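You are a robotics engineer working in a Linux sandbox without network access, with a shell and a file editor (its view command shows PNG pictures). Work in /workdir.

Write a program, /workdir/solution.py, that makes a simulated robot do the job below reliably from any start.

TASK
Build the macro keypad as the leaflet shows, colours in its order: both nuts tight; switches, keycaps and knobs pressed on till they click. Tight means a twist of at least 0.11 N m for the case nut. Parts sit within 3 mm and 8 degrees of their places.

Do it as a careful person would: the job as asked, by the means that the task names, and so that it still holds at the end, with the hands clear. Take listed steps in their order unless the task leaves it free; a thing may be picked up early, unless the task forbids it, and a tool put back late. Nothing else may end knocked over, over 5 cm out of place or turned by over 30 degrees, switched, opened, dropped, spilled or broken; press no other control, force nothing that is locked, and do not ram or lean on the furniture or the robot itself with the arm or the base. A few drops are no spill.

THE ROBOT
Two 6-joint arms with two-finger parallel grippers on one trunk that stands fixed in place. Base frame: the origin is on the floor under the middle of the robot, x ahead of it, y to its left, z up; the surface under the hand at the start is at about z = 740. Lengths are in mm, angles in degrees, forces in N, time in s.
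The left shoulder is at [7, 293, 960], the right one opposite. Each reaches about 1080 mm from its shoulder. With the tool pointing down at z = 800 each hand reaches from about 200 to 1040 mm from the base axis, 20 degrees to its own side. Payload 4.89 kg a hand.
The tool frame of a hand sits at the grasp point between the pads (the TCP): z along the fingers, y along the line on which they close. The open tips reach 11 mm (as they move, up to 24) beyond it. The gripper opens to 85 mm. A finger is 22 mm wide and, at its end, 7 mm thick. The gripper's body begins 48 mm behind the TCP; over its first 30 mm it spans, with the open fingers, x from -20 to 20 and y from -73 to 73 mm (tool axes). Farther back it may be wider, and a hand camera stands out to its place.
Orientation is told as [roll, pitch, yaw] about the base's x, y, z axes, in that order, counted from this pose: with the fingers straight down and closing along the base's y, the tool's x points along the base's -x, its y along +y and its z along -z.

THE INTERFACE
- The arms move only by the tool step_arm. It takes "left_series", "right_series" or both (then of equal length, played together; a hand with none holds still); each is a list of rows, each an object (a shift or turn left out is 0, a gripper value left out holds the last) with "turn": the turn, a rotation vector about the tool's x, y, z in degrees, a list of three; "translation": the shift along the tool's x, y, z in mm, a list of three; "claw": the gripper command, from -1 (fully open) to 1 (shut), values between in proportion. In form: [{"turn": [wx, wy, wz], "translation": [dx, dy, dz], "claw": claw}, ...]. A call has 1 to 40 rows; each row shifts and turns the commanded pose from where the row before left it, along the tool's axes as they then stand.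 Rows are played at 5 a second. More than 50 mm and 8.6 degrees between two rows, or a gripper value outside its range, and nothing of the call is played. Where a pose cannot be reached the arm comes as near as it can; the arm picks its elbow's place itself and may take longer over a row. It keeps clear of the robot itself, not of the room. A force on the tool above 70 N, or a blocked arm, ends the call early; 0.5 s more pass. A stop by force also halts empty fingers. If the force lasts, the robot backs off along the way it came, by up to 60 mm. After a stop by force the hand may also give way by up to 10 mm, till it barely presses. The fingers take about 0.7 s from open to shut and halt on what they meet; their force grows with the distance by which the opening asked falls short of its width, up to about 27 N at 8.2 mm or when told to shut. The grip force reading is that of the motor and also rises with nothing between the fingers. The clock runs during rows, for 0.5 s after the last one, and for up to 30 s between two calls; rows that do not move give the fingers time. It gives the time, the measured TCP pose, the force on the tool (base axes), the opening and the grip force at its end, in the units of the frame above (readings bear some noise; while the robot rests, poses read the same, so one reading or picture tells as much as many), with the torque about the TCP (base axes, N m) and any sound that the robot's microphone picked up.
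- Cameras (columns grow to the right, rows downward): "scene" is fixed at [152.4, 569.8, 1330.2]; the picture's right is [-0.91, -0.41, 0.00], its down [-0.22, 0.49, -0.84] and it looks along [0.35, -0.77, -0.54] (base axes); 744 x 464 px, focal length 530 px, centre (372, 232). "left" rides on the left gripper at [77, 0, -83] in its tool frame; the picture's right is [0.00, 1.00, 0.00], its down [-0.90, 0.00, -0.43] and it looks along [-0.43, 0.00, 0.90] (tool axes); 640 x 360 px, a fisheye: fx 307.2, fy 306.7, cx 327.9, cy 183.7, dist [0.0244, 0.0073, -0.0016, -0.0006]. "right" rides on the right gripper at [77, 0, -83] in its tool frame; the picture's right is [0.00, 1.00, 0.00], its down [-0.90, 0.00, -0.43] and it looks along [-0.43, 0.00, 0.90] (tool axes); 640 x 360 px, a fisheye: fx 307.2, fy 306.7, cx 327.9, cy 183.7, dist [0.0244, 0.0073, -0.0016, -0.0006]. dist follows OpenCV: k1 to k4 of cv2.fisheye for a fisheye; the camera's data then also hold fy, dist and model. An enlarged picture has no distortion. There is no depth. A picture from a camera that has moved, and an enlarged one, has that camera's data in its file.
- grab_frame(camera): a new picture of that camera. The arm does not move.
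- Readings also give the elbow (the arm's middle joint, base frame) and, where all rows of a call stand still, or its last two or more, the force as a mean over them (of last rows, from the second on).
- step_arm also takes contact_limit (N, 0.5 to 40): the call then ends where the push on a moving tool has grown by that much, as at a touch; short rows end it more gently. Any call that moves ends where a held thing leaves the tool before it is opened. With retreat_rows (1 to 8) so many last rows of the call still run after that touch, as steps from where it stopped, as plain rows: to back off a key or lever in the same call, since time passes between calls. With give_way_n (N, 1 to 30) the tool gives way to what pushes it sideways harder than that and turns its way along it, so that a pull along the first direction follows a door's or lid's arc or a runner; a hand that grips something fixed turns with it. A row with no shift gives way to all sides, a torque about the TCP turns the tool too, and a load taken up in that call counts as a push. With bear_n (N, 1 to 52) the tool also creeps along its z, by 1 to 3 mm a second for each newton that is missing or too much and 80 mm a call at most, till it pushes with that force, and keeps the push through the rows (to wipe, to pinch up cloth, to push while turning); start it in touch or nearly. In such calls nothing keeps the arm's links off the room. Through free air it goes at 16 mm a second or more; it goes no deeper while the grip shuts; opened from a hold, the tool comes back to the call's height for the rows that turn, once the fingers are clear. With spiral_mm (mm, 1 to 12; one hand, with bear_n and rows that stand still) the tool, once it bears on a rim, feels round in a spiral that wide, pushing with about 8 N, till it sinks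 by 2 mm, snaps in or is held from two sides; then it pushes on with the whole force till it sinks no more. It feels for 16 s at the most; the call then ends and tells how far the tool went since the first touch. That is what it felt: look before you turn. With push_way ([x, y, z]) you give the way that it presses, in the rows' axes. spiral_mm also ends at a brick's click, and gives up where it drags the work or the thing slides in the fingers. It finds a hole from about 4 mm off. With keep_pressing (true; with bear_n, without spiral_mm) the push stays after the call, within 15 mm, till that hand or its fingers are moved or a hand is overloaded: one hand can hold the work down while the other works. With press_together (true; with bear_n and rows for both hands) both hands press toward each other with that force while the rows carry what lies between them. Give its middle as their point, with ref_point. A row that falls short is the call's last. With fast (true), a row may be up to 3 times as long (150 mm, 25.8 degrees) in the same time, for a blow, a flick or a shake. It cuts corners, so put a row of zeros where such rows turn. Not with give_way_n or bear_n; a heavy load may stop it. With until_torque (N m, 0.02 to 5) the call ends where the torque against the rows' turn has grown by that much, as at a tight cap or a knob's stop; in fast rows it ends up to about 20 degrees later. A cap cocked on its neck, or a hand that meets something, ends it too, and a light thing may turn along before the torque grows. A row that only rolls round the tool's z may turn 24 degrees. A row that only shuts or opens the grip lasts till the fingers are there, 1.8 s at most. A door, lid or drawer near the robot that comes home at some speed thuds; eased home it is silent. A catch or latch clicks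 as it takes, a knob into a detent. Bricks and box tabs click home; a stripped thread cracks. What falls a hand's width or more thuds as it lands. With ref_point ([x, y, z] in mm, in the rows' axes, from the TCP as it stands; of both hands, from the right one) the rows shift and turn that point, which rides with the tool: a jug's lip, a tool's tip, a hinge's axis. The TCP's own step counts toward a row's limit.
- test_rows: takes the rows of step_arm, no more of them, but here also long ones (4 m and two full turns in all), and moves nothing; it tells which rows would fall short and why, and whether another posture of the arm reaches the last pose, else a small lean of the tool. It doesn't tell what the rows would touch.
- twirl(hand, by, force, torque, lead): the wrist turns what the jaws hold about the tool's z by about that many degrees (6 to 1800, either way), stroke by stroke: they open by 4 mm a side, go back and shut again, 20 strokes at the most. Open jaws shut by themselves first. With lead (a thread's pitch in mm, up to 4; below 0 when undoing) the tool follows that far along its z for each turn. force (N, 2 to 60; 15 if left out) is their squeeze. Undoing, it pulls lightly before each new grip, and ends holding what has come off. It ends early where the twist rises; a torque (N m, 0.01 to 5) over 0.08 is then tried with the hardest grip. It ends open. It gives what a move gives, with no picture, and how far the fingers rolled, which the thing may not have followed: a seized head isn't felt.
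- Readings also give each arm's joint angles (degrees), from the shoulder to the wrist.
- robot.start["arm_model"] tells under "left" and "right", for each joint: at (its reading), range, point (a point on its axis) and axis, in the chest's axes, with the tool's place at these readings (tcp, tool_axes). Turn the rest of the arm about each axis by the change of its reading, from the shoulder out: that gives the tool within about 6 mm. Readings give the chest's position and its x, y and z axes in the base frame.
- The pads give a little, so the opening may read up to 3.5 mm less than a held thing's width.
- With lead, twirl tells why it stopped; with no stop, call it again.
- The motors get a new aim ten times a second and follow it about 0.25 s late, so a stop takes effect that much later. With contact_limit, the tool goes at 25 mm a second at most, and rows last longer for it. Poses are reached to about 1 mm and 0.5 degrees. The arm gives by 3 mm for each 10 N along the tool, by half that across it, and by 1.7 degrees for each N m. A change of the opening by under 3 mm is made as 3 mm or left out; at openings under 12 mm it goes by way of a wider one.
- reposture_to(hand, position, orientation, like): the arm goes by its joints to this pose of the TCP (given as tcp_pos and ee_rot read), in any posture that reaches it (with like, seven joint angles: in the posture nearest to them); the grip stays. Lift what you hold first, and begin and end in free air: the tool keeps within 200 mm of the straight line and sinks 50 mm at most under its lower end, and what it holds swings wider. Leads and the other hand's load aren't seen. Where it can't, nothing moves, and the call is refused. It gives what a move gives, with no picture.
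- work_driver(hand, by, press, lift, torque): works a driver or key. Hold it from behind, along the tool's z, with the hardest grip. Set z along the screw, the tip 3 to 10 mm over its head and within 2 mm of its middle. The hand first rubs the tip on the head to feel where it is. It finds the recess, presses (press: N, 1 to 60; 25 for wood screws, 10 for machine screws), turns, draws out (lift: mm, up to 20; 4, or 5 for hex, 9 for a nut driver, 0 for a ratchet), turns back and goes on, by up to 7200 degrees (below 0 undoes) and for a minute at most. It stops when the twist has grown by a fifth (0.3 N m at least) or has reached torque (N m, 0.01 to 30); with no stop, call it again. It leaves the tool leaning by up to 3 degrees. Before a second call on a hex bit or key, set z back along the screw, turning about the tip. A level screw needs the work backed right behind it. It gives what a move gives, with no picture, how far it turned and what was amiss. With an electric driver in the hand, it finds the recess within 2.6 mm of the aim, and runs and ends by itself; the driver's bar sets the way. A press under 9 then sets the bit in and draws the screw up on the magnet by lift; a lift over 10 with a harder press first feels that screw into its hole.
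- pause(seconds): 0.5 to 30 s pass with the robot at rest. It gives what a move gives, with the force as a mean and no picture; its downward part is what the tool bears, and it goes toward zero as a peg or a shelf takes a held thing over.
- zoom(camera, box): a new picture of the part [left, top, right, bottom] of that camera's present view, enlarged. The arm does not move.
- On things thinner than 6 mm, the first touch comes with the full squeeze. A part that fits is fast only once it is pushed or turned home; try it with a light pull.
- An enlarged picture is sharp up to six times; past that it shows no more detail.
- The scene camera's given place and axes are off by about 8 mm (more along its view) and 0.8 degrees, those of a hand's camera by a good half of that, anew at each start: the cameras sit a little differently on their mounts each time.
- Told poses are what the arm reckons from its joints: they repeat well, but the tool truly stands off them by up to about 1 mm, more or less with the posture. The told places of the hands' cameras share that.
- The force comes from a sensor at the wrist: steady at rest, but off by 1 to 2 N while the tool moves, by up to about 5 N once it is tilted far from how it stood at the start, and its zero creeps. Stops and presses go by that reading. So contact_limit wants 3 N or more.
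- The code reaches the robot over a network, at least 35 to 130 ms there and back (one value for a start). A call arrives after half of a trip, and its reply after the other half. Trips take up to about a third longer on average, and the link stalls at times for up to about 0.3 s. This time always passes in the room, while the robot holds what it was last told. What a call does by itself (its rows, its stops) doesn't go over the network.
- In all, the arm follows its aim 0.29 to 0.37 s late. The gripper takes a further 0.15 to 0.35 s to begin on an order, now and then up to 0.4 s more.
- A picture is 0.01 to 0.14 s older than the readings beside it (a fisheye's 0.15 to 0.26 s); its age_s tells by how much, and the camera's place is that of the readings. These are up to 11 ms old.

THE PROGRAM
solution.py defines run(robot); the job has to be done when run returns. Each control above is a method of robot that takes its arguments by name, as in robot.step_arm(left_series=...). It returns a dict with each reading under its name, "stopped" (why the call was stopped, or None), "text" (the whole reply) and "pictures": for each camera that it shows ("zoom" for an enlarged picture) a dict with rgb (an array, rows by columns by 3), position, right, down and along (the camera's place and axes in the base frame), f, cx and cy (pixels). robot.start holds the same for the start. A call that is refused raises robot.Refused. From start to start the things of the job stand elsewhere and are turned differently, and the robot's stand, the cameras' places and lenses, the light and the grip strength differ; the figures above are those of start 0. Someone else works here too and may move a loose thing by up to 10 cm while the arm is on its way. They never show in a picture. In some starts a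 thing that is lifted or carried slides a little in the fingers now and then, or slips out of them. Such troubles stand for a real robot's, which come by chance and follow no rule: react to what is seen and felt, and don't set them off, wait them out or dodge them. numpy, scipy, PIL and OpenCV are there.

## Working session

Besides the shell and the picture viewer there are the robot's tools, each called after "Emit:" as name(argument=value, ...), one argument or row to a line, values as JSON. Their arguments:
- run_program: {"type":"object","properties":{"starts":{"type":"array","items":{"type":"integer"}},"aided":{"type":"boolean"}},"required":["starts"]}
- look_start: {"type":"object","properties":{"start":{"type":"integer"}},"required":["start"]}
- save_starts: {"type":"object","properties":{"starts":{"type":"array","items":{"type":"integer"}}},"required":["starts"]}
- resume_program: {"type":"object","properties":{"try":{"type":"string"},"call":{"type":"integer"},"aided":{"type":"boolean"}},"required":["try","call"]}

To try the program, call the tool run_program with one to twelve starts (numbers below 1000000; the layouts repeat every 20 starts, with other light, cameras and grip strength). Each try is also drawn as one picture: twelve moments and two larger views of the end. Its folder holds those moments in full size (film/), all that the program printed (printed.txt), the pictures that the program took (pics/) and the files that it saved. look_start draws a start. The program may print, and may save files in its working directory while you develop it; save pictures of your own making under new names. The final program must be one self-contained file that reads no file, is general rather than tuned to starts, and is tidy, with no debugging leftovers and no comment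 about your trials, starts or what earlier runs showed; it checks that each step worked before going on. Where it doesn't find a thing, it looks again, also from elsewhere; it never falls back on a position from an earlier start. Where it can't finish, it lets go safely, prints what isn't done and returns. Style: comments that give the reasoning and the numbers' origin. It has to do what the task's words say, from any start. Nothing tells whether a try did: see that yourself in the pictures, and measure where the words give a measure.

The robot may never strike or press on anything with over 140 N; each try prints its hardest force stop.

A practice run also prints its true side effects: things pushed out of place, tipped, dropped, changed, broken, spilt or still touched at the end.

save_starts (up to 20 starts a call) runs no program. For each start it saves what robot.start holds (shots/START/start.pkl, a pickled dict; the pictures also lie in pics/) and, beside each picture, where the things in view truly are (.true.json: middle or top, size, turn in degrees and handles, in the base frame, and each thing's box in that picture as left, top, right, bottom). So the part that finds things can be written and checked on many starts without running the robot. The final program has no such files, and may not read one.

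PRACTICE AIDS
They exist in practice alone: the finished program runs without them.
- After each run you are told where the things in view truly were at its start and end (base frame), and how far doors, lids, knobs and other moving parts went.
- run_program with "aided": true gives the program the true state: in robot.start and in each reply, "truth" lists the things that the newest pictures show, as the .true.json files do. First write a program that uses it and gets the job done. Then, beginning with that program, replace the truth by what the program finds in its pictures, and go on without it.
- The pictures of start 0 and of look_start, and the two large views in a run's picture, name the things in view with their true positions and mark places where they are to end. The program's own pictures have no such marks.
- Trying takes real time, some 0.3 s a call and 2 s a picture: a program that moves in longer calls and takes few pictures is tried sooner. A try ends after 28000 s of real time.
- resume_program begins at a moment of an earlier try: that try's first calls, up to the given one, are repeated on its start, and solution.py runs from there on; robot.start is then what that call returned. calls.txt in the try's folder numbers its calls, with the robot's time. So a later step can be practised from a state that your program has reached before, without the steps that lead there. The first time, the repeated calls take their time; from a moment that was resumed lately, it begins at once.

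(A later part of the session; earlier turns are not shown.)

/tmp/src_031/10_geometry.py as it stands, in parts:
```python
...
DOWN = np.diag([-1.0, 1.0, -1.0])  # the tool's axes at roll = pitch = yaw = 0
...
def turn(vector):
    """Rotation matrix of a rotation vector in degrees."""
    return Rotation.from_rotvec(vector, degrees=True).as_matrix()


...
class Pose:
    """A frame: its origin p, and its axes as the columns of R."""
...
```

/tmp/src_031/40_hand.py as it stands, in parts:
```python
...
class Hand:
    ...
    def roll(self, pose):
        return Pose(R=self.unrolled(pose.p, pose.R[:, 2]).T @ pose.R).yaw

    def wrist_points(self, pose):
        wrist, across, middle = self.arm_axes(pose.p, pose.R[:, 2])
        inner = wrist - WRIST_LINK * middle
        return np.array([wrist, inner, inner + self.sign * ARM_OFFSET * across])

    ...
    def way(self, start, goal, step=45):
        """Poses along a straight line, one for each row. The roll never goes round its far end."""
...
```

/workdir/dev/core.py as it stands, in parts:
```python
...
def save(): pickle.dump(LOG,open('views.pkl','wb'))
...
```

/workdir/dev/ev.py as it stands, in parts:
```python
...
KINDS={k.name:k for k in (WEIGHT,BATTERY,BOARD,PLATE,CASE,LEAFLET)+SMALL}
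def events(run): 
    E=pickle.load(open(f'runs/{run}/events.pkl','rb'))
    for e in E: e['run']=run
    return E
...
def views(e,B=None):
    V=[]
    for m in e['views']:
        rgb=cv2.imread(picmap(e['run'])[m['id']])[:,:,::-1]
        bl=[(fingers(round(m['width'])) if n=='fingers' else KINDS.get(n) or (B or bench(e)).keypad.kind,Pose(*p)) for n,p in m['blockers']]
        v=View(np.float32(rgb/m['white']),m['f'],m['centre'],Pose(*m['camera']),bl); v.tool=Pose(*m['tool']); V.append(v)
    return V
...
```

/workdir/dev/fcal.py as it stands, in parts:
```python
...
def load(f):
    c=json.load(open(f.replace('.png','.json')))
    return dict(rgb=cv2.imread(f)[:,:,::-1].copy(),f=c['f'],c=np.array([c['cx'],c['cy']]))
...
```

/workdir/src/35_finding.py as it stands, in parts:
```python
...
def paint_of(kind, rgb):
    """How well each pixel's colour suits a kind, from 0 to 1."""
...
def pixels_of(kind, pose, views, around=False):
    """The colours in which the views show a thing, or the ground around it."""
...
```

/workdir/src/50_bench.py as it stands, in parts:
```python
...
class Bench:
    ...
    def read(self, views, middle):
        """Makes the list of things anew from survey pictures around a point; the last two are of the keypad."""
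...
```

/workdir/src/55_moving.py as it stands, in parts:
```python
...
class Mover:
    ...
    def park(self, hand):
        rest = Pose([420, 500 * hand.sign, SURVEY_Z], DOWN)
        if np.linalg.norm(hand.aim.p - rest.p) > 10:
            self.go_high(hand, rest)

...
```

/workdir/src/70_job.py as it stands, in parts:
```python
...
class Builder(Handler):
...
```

```bash
cd /workdir; d=runs/035_start54; ls $d/film; python -c "
from PIL import Image
import glob
f=sorted(glob.glob('$d/film/*'))
print(f[-1], Image.open(f[-1]).size)
Image.open(f[-1]).convert('RGB').save('/tmp/m.png')
"; python - <<'E'
import pickle
s=pickle.load(open('/workdir/shots/14/start.pkl','rb'))
import json
am=s['arm_model']
for k in am:
    print(k, json.dumps(am[k],default=lambda a:a.tolist()))
E
```

```text
00_0s.png
01_27s.png
02_82s.png
03_107s.png
04_137s.png
05_180s.png
06_238s.png
07_346s.png
08_533s.png
09_698s.png
10_866s.png
11_1019s.png
runs/035_start54/film/11_1019s.png (640, 400)
left {"at": [16.95, 21.42, 0.0, 79.77, 101.23, 89.98, 16.93], "range": [[-170.0, 170.0], [-95.0, 112.0], [0.0, 0.0], [2.0, 164.0], [-66.0, 273.0], [-170.0, 170.0], [-175.0, 175.0]], "point": [[60.0, 420.0, 0.0], [19.8, 288.0, 0.0], [19.8, 288.0, 0.0], [206.5, 368.0, 395.6], [574.3, 255.9, 319.6], [537.3, 134.5, 319.6], [633.0, 105.3, 219.6]], "axis": [[0.0, 0.0, -1.0], [0.2915, 0.9566, 0.0], [0.0, 0.0, 0.0], [0.2915, 0.9566, 0.0], [-0.2915, -0.9566, 0.0], [0.9566, -0.2915, 0.0007], [-0.0005, 0.0005, 1.0]], "slides": [false, false, false, false, false, false, false], "tcp": [633.1, 105.2, 77.6], "tool_axes": [[-1.0, 0.0004, -0.0005], [0.0004, 1.0, -0.0005], [0.0005, -0.0005, -1.0]]}
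right {"at": [-10.33, 13.36, 0.0, 84.82, 98.15, 89.98, -10.31], "range": [[-170.0, 170.0], [-95.0, 112.0], [0.0, 0.0], [2.0, 164.0], [-66.0, 273.0], [-170.0, 170.0], [-175.0, 175.0]], "point": [[60.0, -420.0, 0.0], [84.8, -284.2, 0.0], [84.8, -284.2, 0.0], [157.9, -430.7, 413.5], [539.6, -500.3, 357.8], [562.4, -375.4, 357.8], [660.7, -393.3, 257.7]], "axis": [[0.0, 0.0, 1.0], [0.1793, 0.9838, 0.0], [0.0, 0.0, 0.0], [0.1793, 0.9838, 0.0], [-0.1793, -0.9838, 0.0], [-0.9838, 0.1793, 0.0005], [-0.0004, 0.0005, -1.0]], "slides": [false, false, false, false, false, false, false], "tcp": [660.6, -393.2, 115.7], "tool_axes": [[-1.0, 0.0004, 0.0004], [0.0004, 1.0, 0.0005], [-0.0004, 0.0005, -1.0]]}
```

View /tmp/m.png

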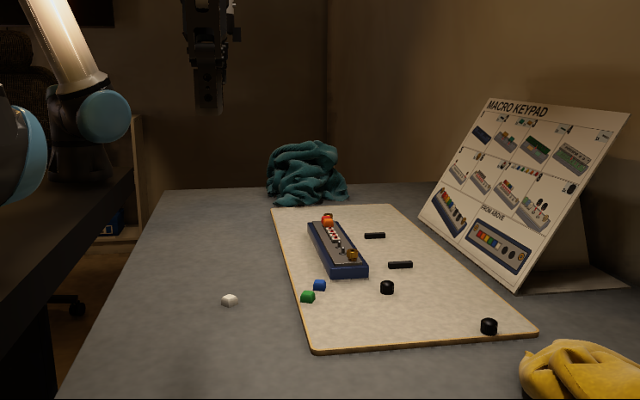

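```bash
cd /workdir; cat dev/build.py; cat dev/sub.py; cat dev/head.py; cat > /tmp/probe.py <<'E'
def run(robot):
    b=Builder(robot); out=open('probe.txt','w')
    for hand in b.hands: b.park(hand)
    for hand in b.hands[1:]:
        for x,y in ((378,-412),(340,-420),(310,-420),(280,-420),(300,-300),(270,-300),(300,-200),(300,-520),(250,-200)):
            for z in (760,):
                res=[]
                for yaw in (0,90,-90,150):
                    goal=Pose([x,y,z],turn(Z*yaw)@DOWN)
                    keep=hand.aim
                    up=Pose([x,y,900],goal.R)
                    rows=hand.rows(hand.way(hand.aim,up,100)+hand.way(up,goal,50)); hand.aim=keep
                    try: o=robot.test_rows(right_series=rows); t=o['text']
                    except robot.Refused as e: t='REF '+str(e)
                    st=np.linalg.norm(hand.wrist_points(goal)[2]-hand.base)
                    print(x,y,z,yaw,'stretch',round(st),'roll',round(hand.roll(goal)),len(rows),t.replace('\n',' | ')[:330],file=out,flush=True)
E
python dev/build.py exp /tmp/probe.py
```

```text
"""build.py [final | resume RUN CALL]"""
import glob,sys,pickle,base64,os
os.chdir('/workdir')
s=(open('dev/doc.py').read() if os.path.exists('dev/doc.py') else '')+open('dev/head.py').read()+'\n\n'+'\n\n\n'.join(open(f).read().strip() for f in sorted(glob.glob('src/[1-9]*.py')))+'\n'
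if sys.argv[1:2]==['exp']: s+=open(sys.argv[2]).read()
elif sys.argv[1:2]!=['final']:
    h=open('dev/hook.py').read()
    if sys.argv[1:2]==['resume']:
        def pl(x): return x.tolist() if hasattr(x,'tolist') else {k:pl(v) for k,v in x.items()} if isinstance(x,dict) else [pl(v) for v in x] if isinstance(x,(list,tuple)) else x
        D={}
        for run,c in zip(sys.argv[2::2],map(int,sys.argv[3::2])):
            t=[float(l.split()[0]) for l in open(f'runs/{run}/log.txt') if f' c{c} TAKE' in l][0]
            D[t]=(c,pl(pickle.load(open(f'runs/{run}/state{c:04d}.pkl','rb'))))
        h=h.replace('RESUME=None',f'RESUME={base64.b64encode(pickle.dumps(D))!r}')
    s+=h+os.environ.get('X','')+'\n'
open('solution.py','w').write(s); compile(s,'solution.py','exec'); print(len(s.split('\n')),'lines')
def sub(p,a,b):
    p='/workdir/src/'+[f for f in __import__('os').listdir('/workdir/src') if f.startswith(p)][0] if p[0].isdigit() else p
    s=open(p).read(); assert s.count(a)==1,(p,a,s.count(a)); open(p,'w').write(s.replace(a,b))
def between(p,a,b,new):
    p='/workdir/src/'+[f for f in __import__('os').listdir('/workdir/src') if f.startswith(p)][0] if p[0].isdigit() else p
    s=open(p).read(); assert s.count(a)==1,(p,a,s.count(a)); i=s.index(a); j=s.index(b,i+1) if b else len(s); open(p,'w').write(s[:i]+new+s[j:])
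import copy
import functools
import itertools
from typing import NamedTuple

import cv2
import numpy as np
from scipy.optimize import least_squares, linear_sum_assignment
from scipy.spatial import ConvexHull
from scipy.spatial.transform import Rotation
2051 lines
```

Emit:
run_program(
  starts=[14],
)

```text
start 14: the program ran to its end; ended at 7 s after 38 calls; force stops 0; side effects: none; picture: runs/036_start14/film.png
truly, at the start (base frame, mm): brass weight middle [714.0, 84.0, 753.0], turned -140.0 degrees; battery pack middle [775.0, 228.0, 753.0], turned -48.0 degrees; circuit board middle [754.0, -102.0, 768.0], turned -71.0 degrees; switch plate middle [779.0, -97.0, 752.0], turned -90.0 degrees; case nut middle [711.0, -276.0, 756.0], turned 99.0 degrees; case nut middle [876.0, -357.0, 748.0], turned 10.0 degrees; keypad switch middle [421.0, 230.0, 749.0], turned 160.0 degrees; keypad switch middle [393.0, 113.0, 749.0], turned 131.0 degrees; keypad switch middle [601.0, 76.0, 757.0], turned -178.0 degrees; keypad switch middle [532.0, 113.0, 757.0], turned 50.0 degrees; keypad switch middle [505.0, 29.0, 748.0], turned 95.0 degrees; keypad switch middle [529.0, 195.0, 757.0], turned -127.0 degrees; red blank keycap middle [476.0, -287.0, 746.0], turned -21.0 degrees; orange blank keycap middle [504.0, -385.0, 746.0], turned -102.0 degrees; yellow blank keycap middle [378.0, -412.0, 746.0], turned -4.0 degrees; green blank keycap middle [533.0, -289.0, 754.0], turned 64.0 degrees
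truly, at the end (base frame, mm): brass weight middle [714.0, 84.0, 753.0], turned -140.0 degrees; battery pack middle [775.0, 228.0, 753.0], turned -48.0 degrees; circuit board middle [754.0, -102.0, 768.0], turned -71.0 degrees; switch plate middle [779.0, -97.0, 752.0], turned -90.0 degrees; case nut middle [711.0, -276.0, 756.0], turned 99.0 degrees; case nut middle [876.0, -357.0, 748.0], turned 10.0 degrees; keypad switch middle [421.0, 230.0, 749.0], turned 160.0 degrees; keypad switch middle [393.0, 113.0, 749.0], turned 131.0 degrees; keypad switch middle [601.0, 76.0, 757.0], turned -178.0 degrees; keypad switch middle [532.0, 113.0, 757.0], turned 50.0 degrees; keypad switch middle [505.0, 29.0, 748.0], turned 95.0 degrees; keypad switch middle [529.0, 195.0, 757.0], turned -127.0 degrees; red blank keycap middle [476.0, -287.0, 746.0], turned -21.0 degrees; orange blank keycap middle [504.0, -385.0, 746.0], turned -102.0 degrees; yellow blank keycap middle [378.0, -412.0, 746.0], turned -4.0 degrees; green blank keycap middle [533.0, -289.0, 754.0], turned 64.0 degrees
```

```bash
cd /workdir; cut -c1-190 runs/036_start14/probe.txt | awk 'NR%2==1'
```

```text
378 -412 760 0 stretch 193 roll -23 5 every row is in reach
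378 -412 760 -90 stretch 193 roll 67 15 every row is in reach
340 -420 760 0 stretch 152 roll -29 5 every row is in reach
340 -420 760 -90 stretch 152 roll 61 15 every row is in reach
310 -420 760 0 stretch 119 roll -32 6 right hand would fall short: row 5, 6 (row 5: the arm would meet the robot's body; short by 18.0 mm and 0.0 degrees; no clear posture reaches the last p
310 -420 760 -90 stretch 119 roll 58 14 right hand would fall short: row 13, 14 (row 13: the arm would meet the robot's body; short by 16.0 mm and 0.0 degrees; no clear posture reaches the l
280 -420 760 0 stretch 85 roll -38 6 right hand would fall short: row 5, 6 (row 5: the arm would meet the robot's body; short by 48.0 mm and 0.0 degrees; another posture of the arm reaches t
280 -420 760 -90 stretch 85 roll 52 15 right hand would fall short: row 14, 15 (row 14: the arm would meet the robot's body; short by 47.0 mm and 0.0 degrees; another posture of the arm reac
300 -300 760 0 stretch 139 roll -3 6 right hand would fall short: row 6 (row 6: the arm would meet the robot's body; short by 28.0 mm and 0.0 degrees; no clear posture reaches the last pose 
300 -300 760 -90 stretch 139 roll 87 16 right hand would fall short: row 16 (row 16: the arm would meet the robot's body; short by 26.0 mm and 0.0 degrees; no clear posture reaches the last 
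270 -300 760 0 stretch 110 roll -4 6 right hand would fall short: row 5, 6 (row 5: the arm would meet the robot's body; short by 26.0 mm and 0.0 degrees; no clear posture reaches the last po
270 -300 760 -90 stretch 110 roll 86 16 right hand would fall short: row 15, 16 (row 15: the arm would meet the robot's body; short by 26.0 mm and 0.0 degrees; another posture of the arm rea
300 -200 760 0 stretch 201 roll 18 7 every row is in reach
300 -200 760 -90 stretch 201 roll 108 17 every row is in reach
300 -520 760 0 stretch 130 roll -54 5 right hand would fall short: row 5 (row 5: the arm would meet the robot's body; short by 48.0 mm and 0.0 degrees; no clear posture reaches the last pose
300 -520 760 -90 stretch 130 roll 36 15 right hand would fall short: row 15 (row 15: the arm would meet the robot's body; short by 47.0 mm and 0.0 degrees; no clear posture reaches the last 
250 -200 760 0 stretch 163 roll 22 7 every row is in reach
250 -200 760 -90 stretch 163 roll 112 18 every row is in reach
```

```bash
cd /workdir; python - <<'E'
import glob,re
for f in sorted(glob.glob('runs/0[23]*_start*/log.txt')):
    L=open(f).read().split('\n')
    for i,l in enumerate(L):
        if 'twirl' in l and 'twirl' not in L[i-1]:
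            p=[x for x in L[i-4:i] if 'feel left' in x and ' at ' in x]
            n=0; tot=[]
            while 'twirl' in L[i+n]: tot.append(L[i+n].split()[-1]); n+=1
            if p:
                m=re.search(r'F (\[.*?\]) off (\[.*?\]).*at (\[.*?\])',p[-1])
                print(f[5:16],*[re.sub(' +',' ',g) for g in m.groups()],'P' if 'press' in L[i-1] else '',*tot)
E
```

```text
026_start1/ [ 1.1 -0.3 0.8] [-0.2 -0.48] [ 8.03 108.66 30.86]  1050.0 900.0 203.0
026_start1/ [-0.5 0.2 1. ] [ 0.18 -0.19] [ 8.29 -107.73 30.68]  1050.0 900.0 249.0
026_start12 [ 0. -0.6 0.1] [0.11 0.22] [ 8.14 107.77 32.04]  1050.0 900.0 204.0
026_start12 [ 0.3 -1. 0.2] [-1.07 -0.11] [ 7.01 -108.04 31.96]  1050.0 900.0 229.0
026_start16 [1.5 0.9 1.4] [ 0.53 -0.57] [ 8.51 108.56 30.62]  1050.0 900.0 200.0
026_start16 [-0.7 -1.3 0.6] [-0.39 0.05] [ 7.61 -108.16 30.39]  1050.0 900.0 224.0
026_start7/ [0.1 0.2 0.2] [ 0.08 -0.42] [ 8.28 108.3 30.68]  1050.0 900.0 204.0
026_start7/ [ 0.3 0.5 -0.6] [-0.33 -0.23] [ 7.75 -107.89 30.02]  1050.0 900.0 204.0
026_start9/ [0.5 0. 0.9] [-0.51 0.14] [ 7.62 107.86 30.61]  1040.0 910.0 261.0
026_start9/ [-0.3 -0.1 0.6] [0.42 0.4 ] [ 8.31 -108.4 30.54]  1050.0 900.0 246.0
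030_start23 [-0.6 0.1 0.1] [-0.16 0.12] [ 7.99 107.92 31.2 ]  1050.0 900.0 228.0
030_start23 [-0.7 0.3 0.4] [-0.08 -0.37] [ 7.82 -107.67 31.1 ]  1060.0 890.0 212.0
030_start24 [-1.3 1.8 2.4] [-0.37 -0.3 ] [ 7.56 108.42 30.9 ]  1050.0 900.0 226.0
030_start24 [-0.7 -0.3 1.2] [-0.23 0.03] [ 7.73 -108.1 31. ]  1040.0 910.0 252.0
030_start26 [ 0.1 -0.1 0.7] [0.26 0.15] [ 8.28 107.93 31.1 ]  1050.0 900.0 228.0
030_start26 [-0.3 0.3 0.8] [ 0.1 -0.34] [ 8.12 -107.62 30.06]  1050.0 900.0 228.0
030_start28 [-0.7 0.2 -0.1] [-0.24 -0.12] [ 7.8 108.17 31.2 ]  1050.0 900.0 227.0
030_start28 [-0.1 -0.4 0.5] [0.11 0.52] [ 8.27 -108.41 30.9 ]  1050.0 900.0 226.0
030_start29 [-0.2 0. 2.9] [-0.21 0.19] [ 7.96 107.74 31.1 ]  1040.0 900.0 227.0
030_start29 [0.4 0.6 0.8] [-0.13 -0.35] [ 7.93 -107.6 31. ]  1050.0 900.0 227.0
030_start30 [ 0.1 -0.2 0.3] [-0.15 -0.01] [ 7.86 107.94 31.1 ]  1050.0 900.0 229.0
030_start30 [-0.4 -0.3 0.5] [0.21 0.35] [ 8.29 -108.28 30.9 ]  1050.0 900.0 256.0
030_start31 [-0.2 0.2 -0.3] [-0.18 0.36] [ 8.2 107.51 31. ]  1050.0 900.0 255.0
030_start31 [-0.3 0.1 0.7] [0.19 0.07] [ 8.41 -108.01 31.1 ]  1050.0 900.0 228.0
031_start34 [ 0.6 0.1 -0.2] [0.26 0.38] [ 8.46 107.83 31.1 ]  1050.0 900.0 253.0
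031_start34 [ 0.6 0.4 -0.4] [-0.17 0.19] [ 7.82 -108.19 31.3 ]  1060.0 900.0 201.0
031_start35 [ 0.2 -2. 2.2] [0.23 0.21] [ 8.25 108.03 30.9 ]  1050.0 900.0 245.0
031_start35 [-0.4 -0.8 1.6] [-0.37 -0.02] [ 7.66 -107.96 31.2 ]  1050.0 900.0 245.0
031_start39 [-0.9 0.2 0.6] [0.26 0.04] [ 8.22 108.23 30.6 ]  1060.0 900.0 202.0
031_start39 [-2.1 -0.4 0.7] [-0.1 -0.04] [ 7.91 -107.96 31. ]  1050.0 900.0 227.0
031_start43 [ 0.5 -0.6 2.4] [-0.25 -0.09] [ 7.76 108.03 31.1 ]  1050.0 900.0 230.0
031_start43 [-0.1 -2.6 3. ] [-0.17 0.22] [ 7.9 -108.31 30.6 ]  1050.0 900.0 204.0
031_start51 [-1.6 -0.2 2.6] [0.31 0.19] [ 8.2 107.69 30.8 ]  1020.0 900.0 250.0
031_start51 [-0.4 0.2 0.9] [-0.32 0.33] [ 7.67 -108.43 30.9 ]  1050.0 900.0 256.0
035_start36 [ 0.5 -0.4 1.2] [0.3 0.41] [ 8.41 107.63 30.9 ]  1050.0 900.0 229.0
035_start36 [-0.1 -0.2 1.2] [ 0.66 -0.06] [ 8.66 -107.94 31. ]  1050.0 900.0 203.0
035_start54 [ 0.2 -0.1 0.3] [0.21 0.14] [ 8.36 107.91 31.1 ]  1050.0 900.0 228.0
035_start54 [0.2 0. 0.8] [0.28 0. ] [ 8.27 -107.93 31.3 ]  1060.0 900.0 209.0
035_start55 [ 0.2 -0.1 2.9] [-0.14 0.08] [ 8.07 107.96 30.9 ]  1050.0 900.0 226.0
035_start55 [-1.8 -0.6 3.8] [-0.09 0.25] [ 8.11 -108.35 31. ]  1050.0 900.0 227.0
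035_start57 [-0.1 -0.1 0. ] [-0.83 -0.03] [ 7.39 107.62 30.9 ]  1060.0 900.0 201.0
035_start57 [0. 0.7 0.2] [0.04 0.59] [ 8.14 -108.54 31.1 ]  1050.0 900.0 201.0
035_start59 [-0.6 -0.2 1.2] [-0.33 0.24] [ 7.78 107.6 31.1 ]  1060.0 900.0 199.0
035_start59 [0.1 0.4 0.6] [-0.59 0.2 ] [ 7.64 -108.44 31.3 ]  1060.0 900.0 244.0
035_start63 [ 0.2 -1. 1.8] [0.21 0.08] [ 8.15 107.93 30.6 ]  1050.0 900.0 204.0
035_start63 [ 0.7 -0.8 0.4] [-0.02 0.46] [ 8. -108.53 31.1 ]  1050.0 910.0 209.0
035_start71 [-1.9 -0.7 -2.4] [0.52 0.52] [ 8.75 107.83 31.5 ]  150.0 0.0 0.0 0.0 0.0
035_start71 [-0.8 -0.6 2.2] [-0.36 0.18] [ 7.84 107.57 30.9 ]  1050.0 900.0 228.0
035_start71 [-0.2 -1. 2.5] [0. 0.54] [ 8.09 -108.54 30.9 ]  1050.0 900.0 229.0
```

```bash
cd /workdir; f=runs/035_start71/log.txt; n=$(grep -n twirl $f | head -1 | cut -d: -f1); sed -n "$((n-10)),$((n+13))p" $f | cut -c1-200; echo; f=runs/035_start63/log.txt; grep -n -B4 -A6 "fingers closed" $f | cut -c1-170 | head -40
```

```text
   290 c158 TAKE nut
   300 c163    fit nut [ 771.1 -319.1  748.2] y-3.5 t0.0 s1.50 d [-0.77 -0.25  0.  ] 1.1s
   300 c163   pick nut right [ 771.1 -319.1  780.6] y26.5 t0.0 w 17.8 gap 4 risk 3.1
   306 c165    feel left 0.4 F [0.1 0.2 0.2] off [ 0.1  -0.42] 
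   309 c167    picked w 18.0
   313 c169    keypad q0.78 d [-0.02  0.44] [707.8   4.2 748.2] y0.0 t0.0
   313 c170    check_hold nut q0.82 d [ 0.37 -0.04  0.  ] rot [-0.14 -0.26 -0.01]
   313 c170    check_hold nut q0.83 d [-0.12 -0.05  0.77] rot [-0.14  0.04 -0.01]
   316 c171    feel left 0.4 F [-0.2  0.2 -0.1] off [0.62 0.35]  at [  8.78 108.11  37.6 ] r 30
   317 c172    feel left 2.0 F [-1.9 -0.7 -2.4] off [0.52 0.52] stop at [  8.75 107.83  31.5 ] r 30
   338 c173    ! twirl the grip shut on nothing 150.0
   340 c174    ! twirl the jaws are shut, and hold nothing 0.0
   342 c175    ! twirl the jaws are shut, and hold nothing 0.0
   345 c176    ! twirl the jaws are shut, and hold nothing 0.0
   347 c177    ! twirl the jaws are shut, and hold nothing 0.0
   347 c177 TROUBLE the nut doesn't get tight
   372 c201 survey [708.6   4.6 748.2] y-0.0 t0.0 {'nut': 2, 'blu': 1, 'gre': 1, 'kno': 2, 'ora': 1, 'red': 1, 'yel': 1, 'swi': 6, 'whi': 1}
   372 c201 TAKE nut
   406 c205    fit nut [ 822.  -157.8  748.2] y-3.7 t0.0 s1.74 d [-0.65 -0.13  0.  ] 0.9s
   406 c205   pick nut right [ 822.  -157.8  780.6] y-3.7 t0.0 w 17.8 gap 4 risk 3.0
   412 c207    feel left 0.1 F [-0.1  0.  -0.3] off [-0.38  0.18] 
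   416 c209    picked w 17.1
   419 c211    keypad q0.77 d [-0.76  0.13] [707.9   4.7 748.2] y-0.0 t0.0
   419 c212    check_hold nut q0.83 d [ 0.17 -0.03  0.  ] rot [-0.02  0.03 -0.02]

188-   952 c350 TAKE switch
189-   957 c354    fit switch [624.6 176.  748.2] y61.8 t0.0 s1.53 d [-1.05 -0.28  0.  ] 3.8s
190-   957 c354   pick switch left [626.8 174.8 782.5] y-28.2 t0.0 w 14 gap 4 risk 3.8
191-   964 c356    feel left -0.1 F [0.5 0.2 1.1] off [ 0.42 -0.14] 
192:   965 c357 TROUBLE the fingers closed to 4 mm at the switch
193-   991 c382 survey [708.3 -45.4 748.2] y-0.3 t0.0 {'kno': 2, 'yel': 1, 'ora': 1, 'swi': 2, 'red': 1, 'gre': 1, 'blu': 1, 'whi': 1}
194-   991 c382 TAKE switch
195-  1030 c387    fit switch [711.5 267.6 748.2] y-50.1 t0.0 s1.54 d [-0.78 -0.7  -0.  ] 3.7s
196-  1030 c387   pick switch left [713.1 265.7 782.5] y-50.1 t0.0 w 14 gap 4 risk 4.0
197-  1037 c389    feel left -0.2 F [0.  0.3 0.7] off [-0.36 -0.11] 
198:  1039 c390 TROUBLE the fingers closed to 3 mm at the switch
199-  1063 c415 survey [708.7 -45.2 748.2] y0.1 t0.0 {'kno': 2, 'ora': 1, 'yel': 1, 'blu': 1, 'red': 1, 'gre': 1, 'swi': 2, 'whi': 1}
200-  1063 c415 TAKE switch
201-  1098 c419    fit switch [714.  269.5 748.2] y39.9 t0.0 s1.78 d [-0.7  -0.76 -0.  ] 3.3s
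202-  1098 c419   pick switch left [715.9 271.1 782.5] y39.9 t0.0 w 14 gap 4 risk 4.0
203-  1106 c421    feel left 0.2 F [-0.1  0.5  0. ] off [ 0.03 -0.06] 
204-  1109 c423    picked w 14.1
```

```bash
cd /workdir; python - <<'E'
import glob,re,collections
Q=collections.defaultdict(list)
for f in sorted(glob.glob('runs/0[23]*_start*/log.txt')):
    if f[5:8]<'026': continue
    L=open(f).read().split('\n')
    for i,l in enumerate(L[:-1]):
        m=re.search(r'fit (weight|battery|plate|board) .* t([\d.]+) q([\d.]+)',l)
        if m and ('pick '+m[1] in L[i+1]):
            ok=any('picked' in x for x in L[i+2:i+5])
            Q[m[1]].append((float(m[3]),round(float(m[2])),ok,f[5:8]+'_'+f.split('start')[1].split('/')[0]))
        elif m and 'NUDGE' in L[i+1]: print('nudge',f,l[:120])
for k,v in Q.items(): print(k,len(v),sorted(v)[:7],'median',sorted(v)[len(v)//2][0])
E
grep -n "def looks_right" -B2 -A22 src/35_finding.py; grep -n "def fit_large" -A32 src/35_finding.py
```

```text
nudge runs/035_start59/log.txt     78 c43    fit weight [ 542.7 -260.5  741.4] y90.0 t14.9 q0.42 d [-2.16 -2.44 -6.76]
nudge runs/035_start59/log.txt    324 c174    fit plate [748.6  49.4 757. ] y16.6 t82.0 q0.40 d [17.74 -3.96  8.76]
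nudge runs/035_start63/log.txt    348 c190    fit plate [764.1 -45.8 753.5] y0.2 t15.2 q0.55 d [-0.64 -0.55  1.29]
board 60 [(0.34, 0, False, '027_3'), (0.49, 9, True, '030_31'), (0.5, 10, True, '035_71'), (0.51, 0, True, '026_16'), (0.51, 0, True, '030_29'), (0.52, 0, True, '030_26'), (0.52, 1, True, '026_1')] median 0.6
weight 47 [(0.54, 0, False, '031_34'), (0.54, 0, True, '031_35'), (0.56, 85, True, '034_35'), (0.62, 0, True, '030_31'), (0.62, 0, True, '034_35'), (0.63, 0, True, '026_7'), (0.63, 0, True, '031_34')] median 0.71
battery 43 [(0.55, 0, True, '030_24'), (0.55, 0, True, '031_43'), (0.57, 0, True, '035_36'), (0.62, 0, True, '027_3'), (0.63, 0, True, '035_57'), (0.64, 0, True, '030_23'), (0.65, 0, True, '026_12')] median 0.7
plate 49 [(0.26, 131, False, '028_3'), (0.47, 8, True, '027_3'), (0.48, 0, True, '027_6'), (0.51, 26, True, '027_6'), (0.53, 0, True, '030_30'), (0.53, 0, True, '035_71'), (0.53, 48, True, '027_3')] median 0.6
81-
82-
83:def looks_right(kind, pose, views):
84-    """Whether a large part shows its colour, for other things' edges may pass for its outline."""
85-    inside, around = (paint_of(kind, pixels_of(kind, pose, views, around)).mean() for around in (False, True))
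86-    if kind is PLATE:  # a sixth of it is holes
87-        return inside > 0.5 and refine(PLATE_HOLES, pose, views, (0.5, 0.5, 0, 0, 0, 0.2), (1,))[1] > 0.25
88-    return inside - around > 0.25
89-
90-
91-def right_way_up(kind, pose, views):
92-    """Turns a fitted pose to agree with what the outline doesn't tell, for a part that fell may lie on its back.
93-
94-    The plate's stud holes lie to one side. The battery has its label on top and, as in the
95-    leaflet, the longer line on the far side. The weight's underside shows a slanting crease.
96-    """
97-    def detail(points, mirror):
98-        shades = [[sample(view.tone(1), view.project(pose((points + [0.8 * k, -0.5 * k, 0]) * [mirror, 1, 1]))[:, None])
99-                   for k in (-1, 0, 1)] for view in views if unit(pose.inverse()(view.camera.p))[2] > 0.2]
100-        return sum(np.abs(a - 2 * b + c).mean() for a, b, c in shades)
101-
102-    if kind is BOARD:
103-        return pose
104-    if kind is PLATE:
105-        up, down = (refine(STUD_HOLES, way, views, (0.5, 0.5, 0, 0, 0, 0.2), (1,))[1] for way in (pose, pose * kind.flip))
118:def fit_large(kind, pose, views, floors):
119-    """How a large part lies near a pose, flat or propped up, and the quality (0 if it isn't that part)."""
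120-    views = [view for view in views if view.shows(kind.edges(pose, view)[0]).mean() > 0.15]
121-    if not views:
122-        return pose, 0.0
123-    if pose.tilt > 90 and kind is not BOARD:
124-        pose = pose * kind.flip
125-    reaches = (3, 2, 1.2, 0.7, 0.5)
126-    fits = [refine(kind, find_large(kind, views, pose(kind.middle), floor, 15)[0], views, FLAT, reaches)
127-            for floor in floors]
128-    level = Pose(pose(kind.middle) - kind.middle, turn(Z * pose.yaw))
129-    tops = [Overhead([view], pose.p, kind.radius + 15, pose(kind.middle)[2], 0.7) for view in views]
130-    for start in [pose] + [start for _, start in scan(kind, propped_poses(kind, level), tops, 20)[:4]]:
131-        propped, quality = refine(kind, start, views, FREE, (5,) + reaches)
132-        if propped.tilt > 3 or np.abs(propped.p[2] - floors).min() > 3:  # else it lies flat, within what views can tell
133-            fits.append((propped, quality - 0.1))  # more freedom always fits better
134-    fits.sort(key=lambda fit: -fit[1])
135-    pose, quality = next((fit for fit in fits if looks_right(kind, fit[0], views)), (pose, 0.0))
136-    return right_way_up(kind, pose, views), quality
137-
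138-
139-def fit_keypad(shape, pose, views, near):
140-    """The keypad's pose near a point, and the quality. Its many parallel edges want a scan first."""
141-    tops = [Overhead([view], near, 90, pose.p[2] + PLATE_TOP, 2.0) for view in views]
142-    return max((refine(shape, start, views, FLAT, reaches) for start in (pose, scan(shape, [pose], tops, 6)[0][1])
143-                for reaches in ((0.7, 0.5, 0.5), (1.5, 1, 0.7, 0.5))), key=lambda fit: fit[1])
144-
145-
146-def small_spots(top):
147-    """Where edges close round something of about 18 mm across, the clearest first."""
148-    y, x = np.mgrid[-16:17, -16:17] / top.px
149-    r = np.hypot(x, y) + 1e-9
150-    ring = np.exp(-((r - 9) / 3.5) ** 2)
```

```bash
cd /workdir; cat dev/ev.py | head -40; sed -n 60,81p src/35_finding.py
```

```text
exec(open('/workdir/dev/lib.py').read())
KINDS={k.name:k for k in (WEIGHT,BATTERY,BOARD,PLATE,CASE,LEAFLET)+SMALL}
def events(run): 
    E=pickle.load(open(f'runs/{run}/events.pkl','rb'))
    for e in E: e['run']=run
    return E
def thing(t): return Thing(KINDS[t[0]],Pose(*t[2]),t[1])
def bench(e):
    B=Bench(); B.keypad.pose=Pose(*e['keypad']); B.built=[thing(t) for t in e['built']]; B.things=[thing(t) for t in e['things']]
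    bb,B.built=B.built,[]
    if bb: B.built=bb[:-1]; B.add_built(bb[-1],bb[-1].pose)
    if e['mat']: B.mat=Pose(*e['mat']); B.leaflet=Pose(*e['leaflet'])
    return B
@functools.lru_cache(None)
def picmap(run):
    ids=[int(l.split()[0]) for l in open(f'runs/{run}/calls.txt') if l.split()[-1]=='zoom']
    fs=sorted(glob.glob(f'runs/{run}/pics/*_zoom.png'),key=lambda f:int(f.split('/')[-1].split('_')[0]))
    return dict(zip(ids[::-1],fs[::-1]))
def views(e,B=None):
    V=[]
    for m in e['views']:
        rgb=cv2.imread(picmap(e['run'])[m['id']])[:,:,::-1]
        bl=[(fingers(round(m['width'])) if n=='fingers' else KINDS.get(n) or (B or bench(e)).keypad.kind,Pose(*p)) for n,p in m['blockers']]
        v=View(np.float32(rgb/m['white']),m['f'],m['centre'],Pose(*m['camera']),bl); v.tool=Pose(*m['tool']); V.append(v)
    return V
def shape_of(e): return KINDS.get(e['kind']) or bench(e).face
def overlay(v,sh,pose,size=400,text='',start=None):
    im=u8(v.rgb,.7); k=size/640; im=cv2.resize(im,(size,size),interpolation=cv2.INTER_AREA)
    for p,col in ((start,(255,0,255)),(pose,(0,255,255))):
        if p is None: continue
        P=sh.edges(p,v)[0]
        for u in (v.project(P[v.shows(P)])+.5)*k-.5: cv2.circle(im,tuple(np.round(u).astype(int)),0,col,-1)
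    return label(im,text)
def show(E,size=400,cols=4,start=False):
    T=[]
    for e in E:
        for v in views(e): T.append(overlay(v,shape_of(e),Pose(*e['result']),size,f"{e['run'][4:]} c{e['views'][0]['id']} {e['tag']} {e['quality']:.2f}",Pose(*e['start']) if start and 'start' in e else None))
    grid(T,cols)
if __name__=='__main__' and sys.argv[0].endswith('ev.py'):
    E=[]
    return max(fits, key=lambda fit: fit[1])


def find_holes(views, middle, reach):
    """A first guess at the plate, whose outline is too like the edges of mat and case for a wide search."""
    top = Overhead(views, middle, np.add(reach, 60), middle[2] + 8, 0.7)
    poses = [Pose(middle, turn(Z * yaw)) for yaw in range(0, 360, 4)]
    return scan(PLATE_HOLES, poses, [top], reach, paint_of(PLATE, top.rgb))[0][1]


def propped_poses(kind, level):
    """Poses over a level one, for a large part that lies on something, leans on it or stands on edge."""
    slants = range(-48, 49, 12)
    if kind.radius > 100:  # with one end on a shaft, it rises by 8 degrees
        turns = list(itertools.product((0, 180), slants, (0, -4, 4)))
    else:
        turns = [(0, slant, 0) for slant in slants] + [(0, 0, slant) for slant in slants if slant]
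    for end, roll, pitch in turns + list(itertools.product((0, 180), (-90, -68, 68, 90), [0])):
        R = level.R @ turn(Z * end) @ turn(Y * roll) @ turn(X * pitch)
        for foot in range(0, 41 if abs(roll) < 50 else 9, 8):
            yield kind.resting(R, level(kind.middle), TABLE_Z + foot)
```

```bash
cd /workdir; export OMP_NUM_THREADS=1 OPENBLAS_NUM_THREADS=1; cat > /tmp/q.py <<'E'
exec(open('dev/ev.py').read())
import collections
R=collections.defaultdict(list)
for run in sorted(glob.glob('runs/03[0-5]_start*')):
    run=run[5:]
    for e in events(run):
        if e['tag']=='fit_large' and e['kind'] in('weight','battery','board') and len(e['views'])<=4 and e['quality']>0.25:
            try: V=views(e)
            except Exception: continue
            k=KINDS[e['kind']]; p=Pose(*e['result'])
            i,a=(paint_of(k,pixels_of(k,p,V,ar)).mean() for ar in (False,True))
            R[e['kind']].append((round(float(i),2),round(float(a),2),round(float(e['quality']),2),run[:3]+run[9:]))
for k,v in R.items(): print(k,len(v),sorted(v)[:7],sorted(v)[len(v)//2])
E
python /tmp/q.py
```

```text
board 45 [(0.61, 0.0, 0.61, '03151'), (0.62, 0.0, 0.5, '03571'), (0.64, 0.0, 0.49, '03031'), (0.68, 0.0, 0.56, '03024'), (0.68, 0.0, 0.61, '03559'), (0.68, 0.0, 0.66, '03134'), (0.69, 0.0, 0.58, '03139')] (0.79, 0.0, 0.62, '03555')
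weight 45 [(0.27, 0.02, 0.42, '03559'), (0.66, 0.14, 0.54, '03134'), (0.8, 0.03, 0.73, '03135'), (0.81, 0.0, 0.56, '03435'), (0.81, 0.04, 0.66, '03237'), (0.84, 0.0, 0.68, '03139'), (0.84, 0.0, 0.73, '03143')] (0.9, 0.01, 0.68, '03563')
battery 32 [(0.46, 0.0, 0.72, '03555'), (0.61, 0.0, 0.71, '03139'), (0.67, 0.0, 0.7, '03135'), (0.67, 0.0, 0.72, '03029'), (0.71, 0.0, 0.72, '03135'), (0.73, 0.0, 0.7, '03557'), (0.74, 0.0, 0.71, '03026')] (0.78, 0.0, 0.7, '03143')
```

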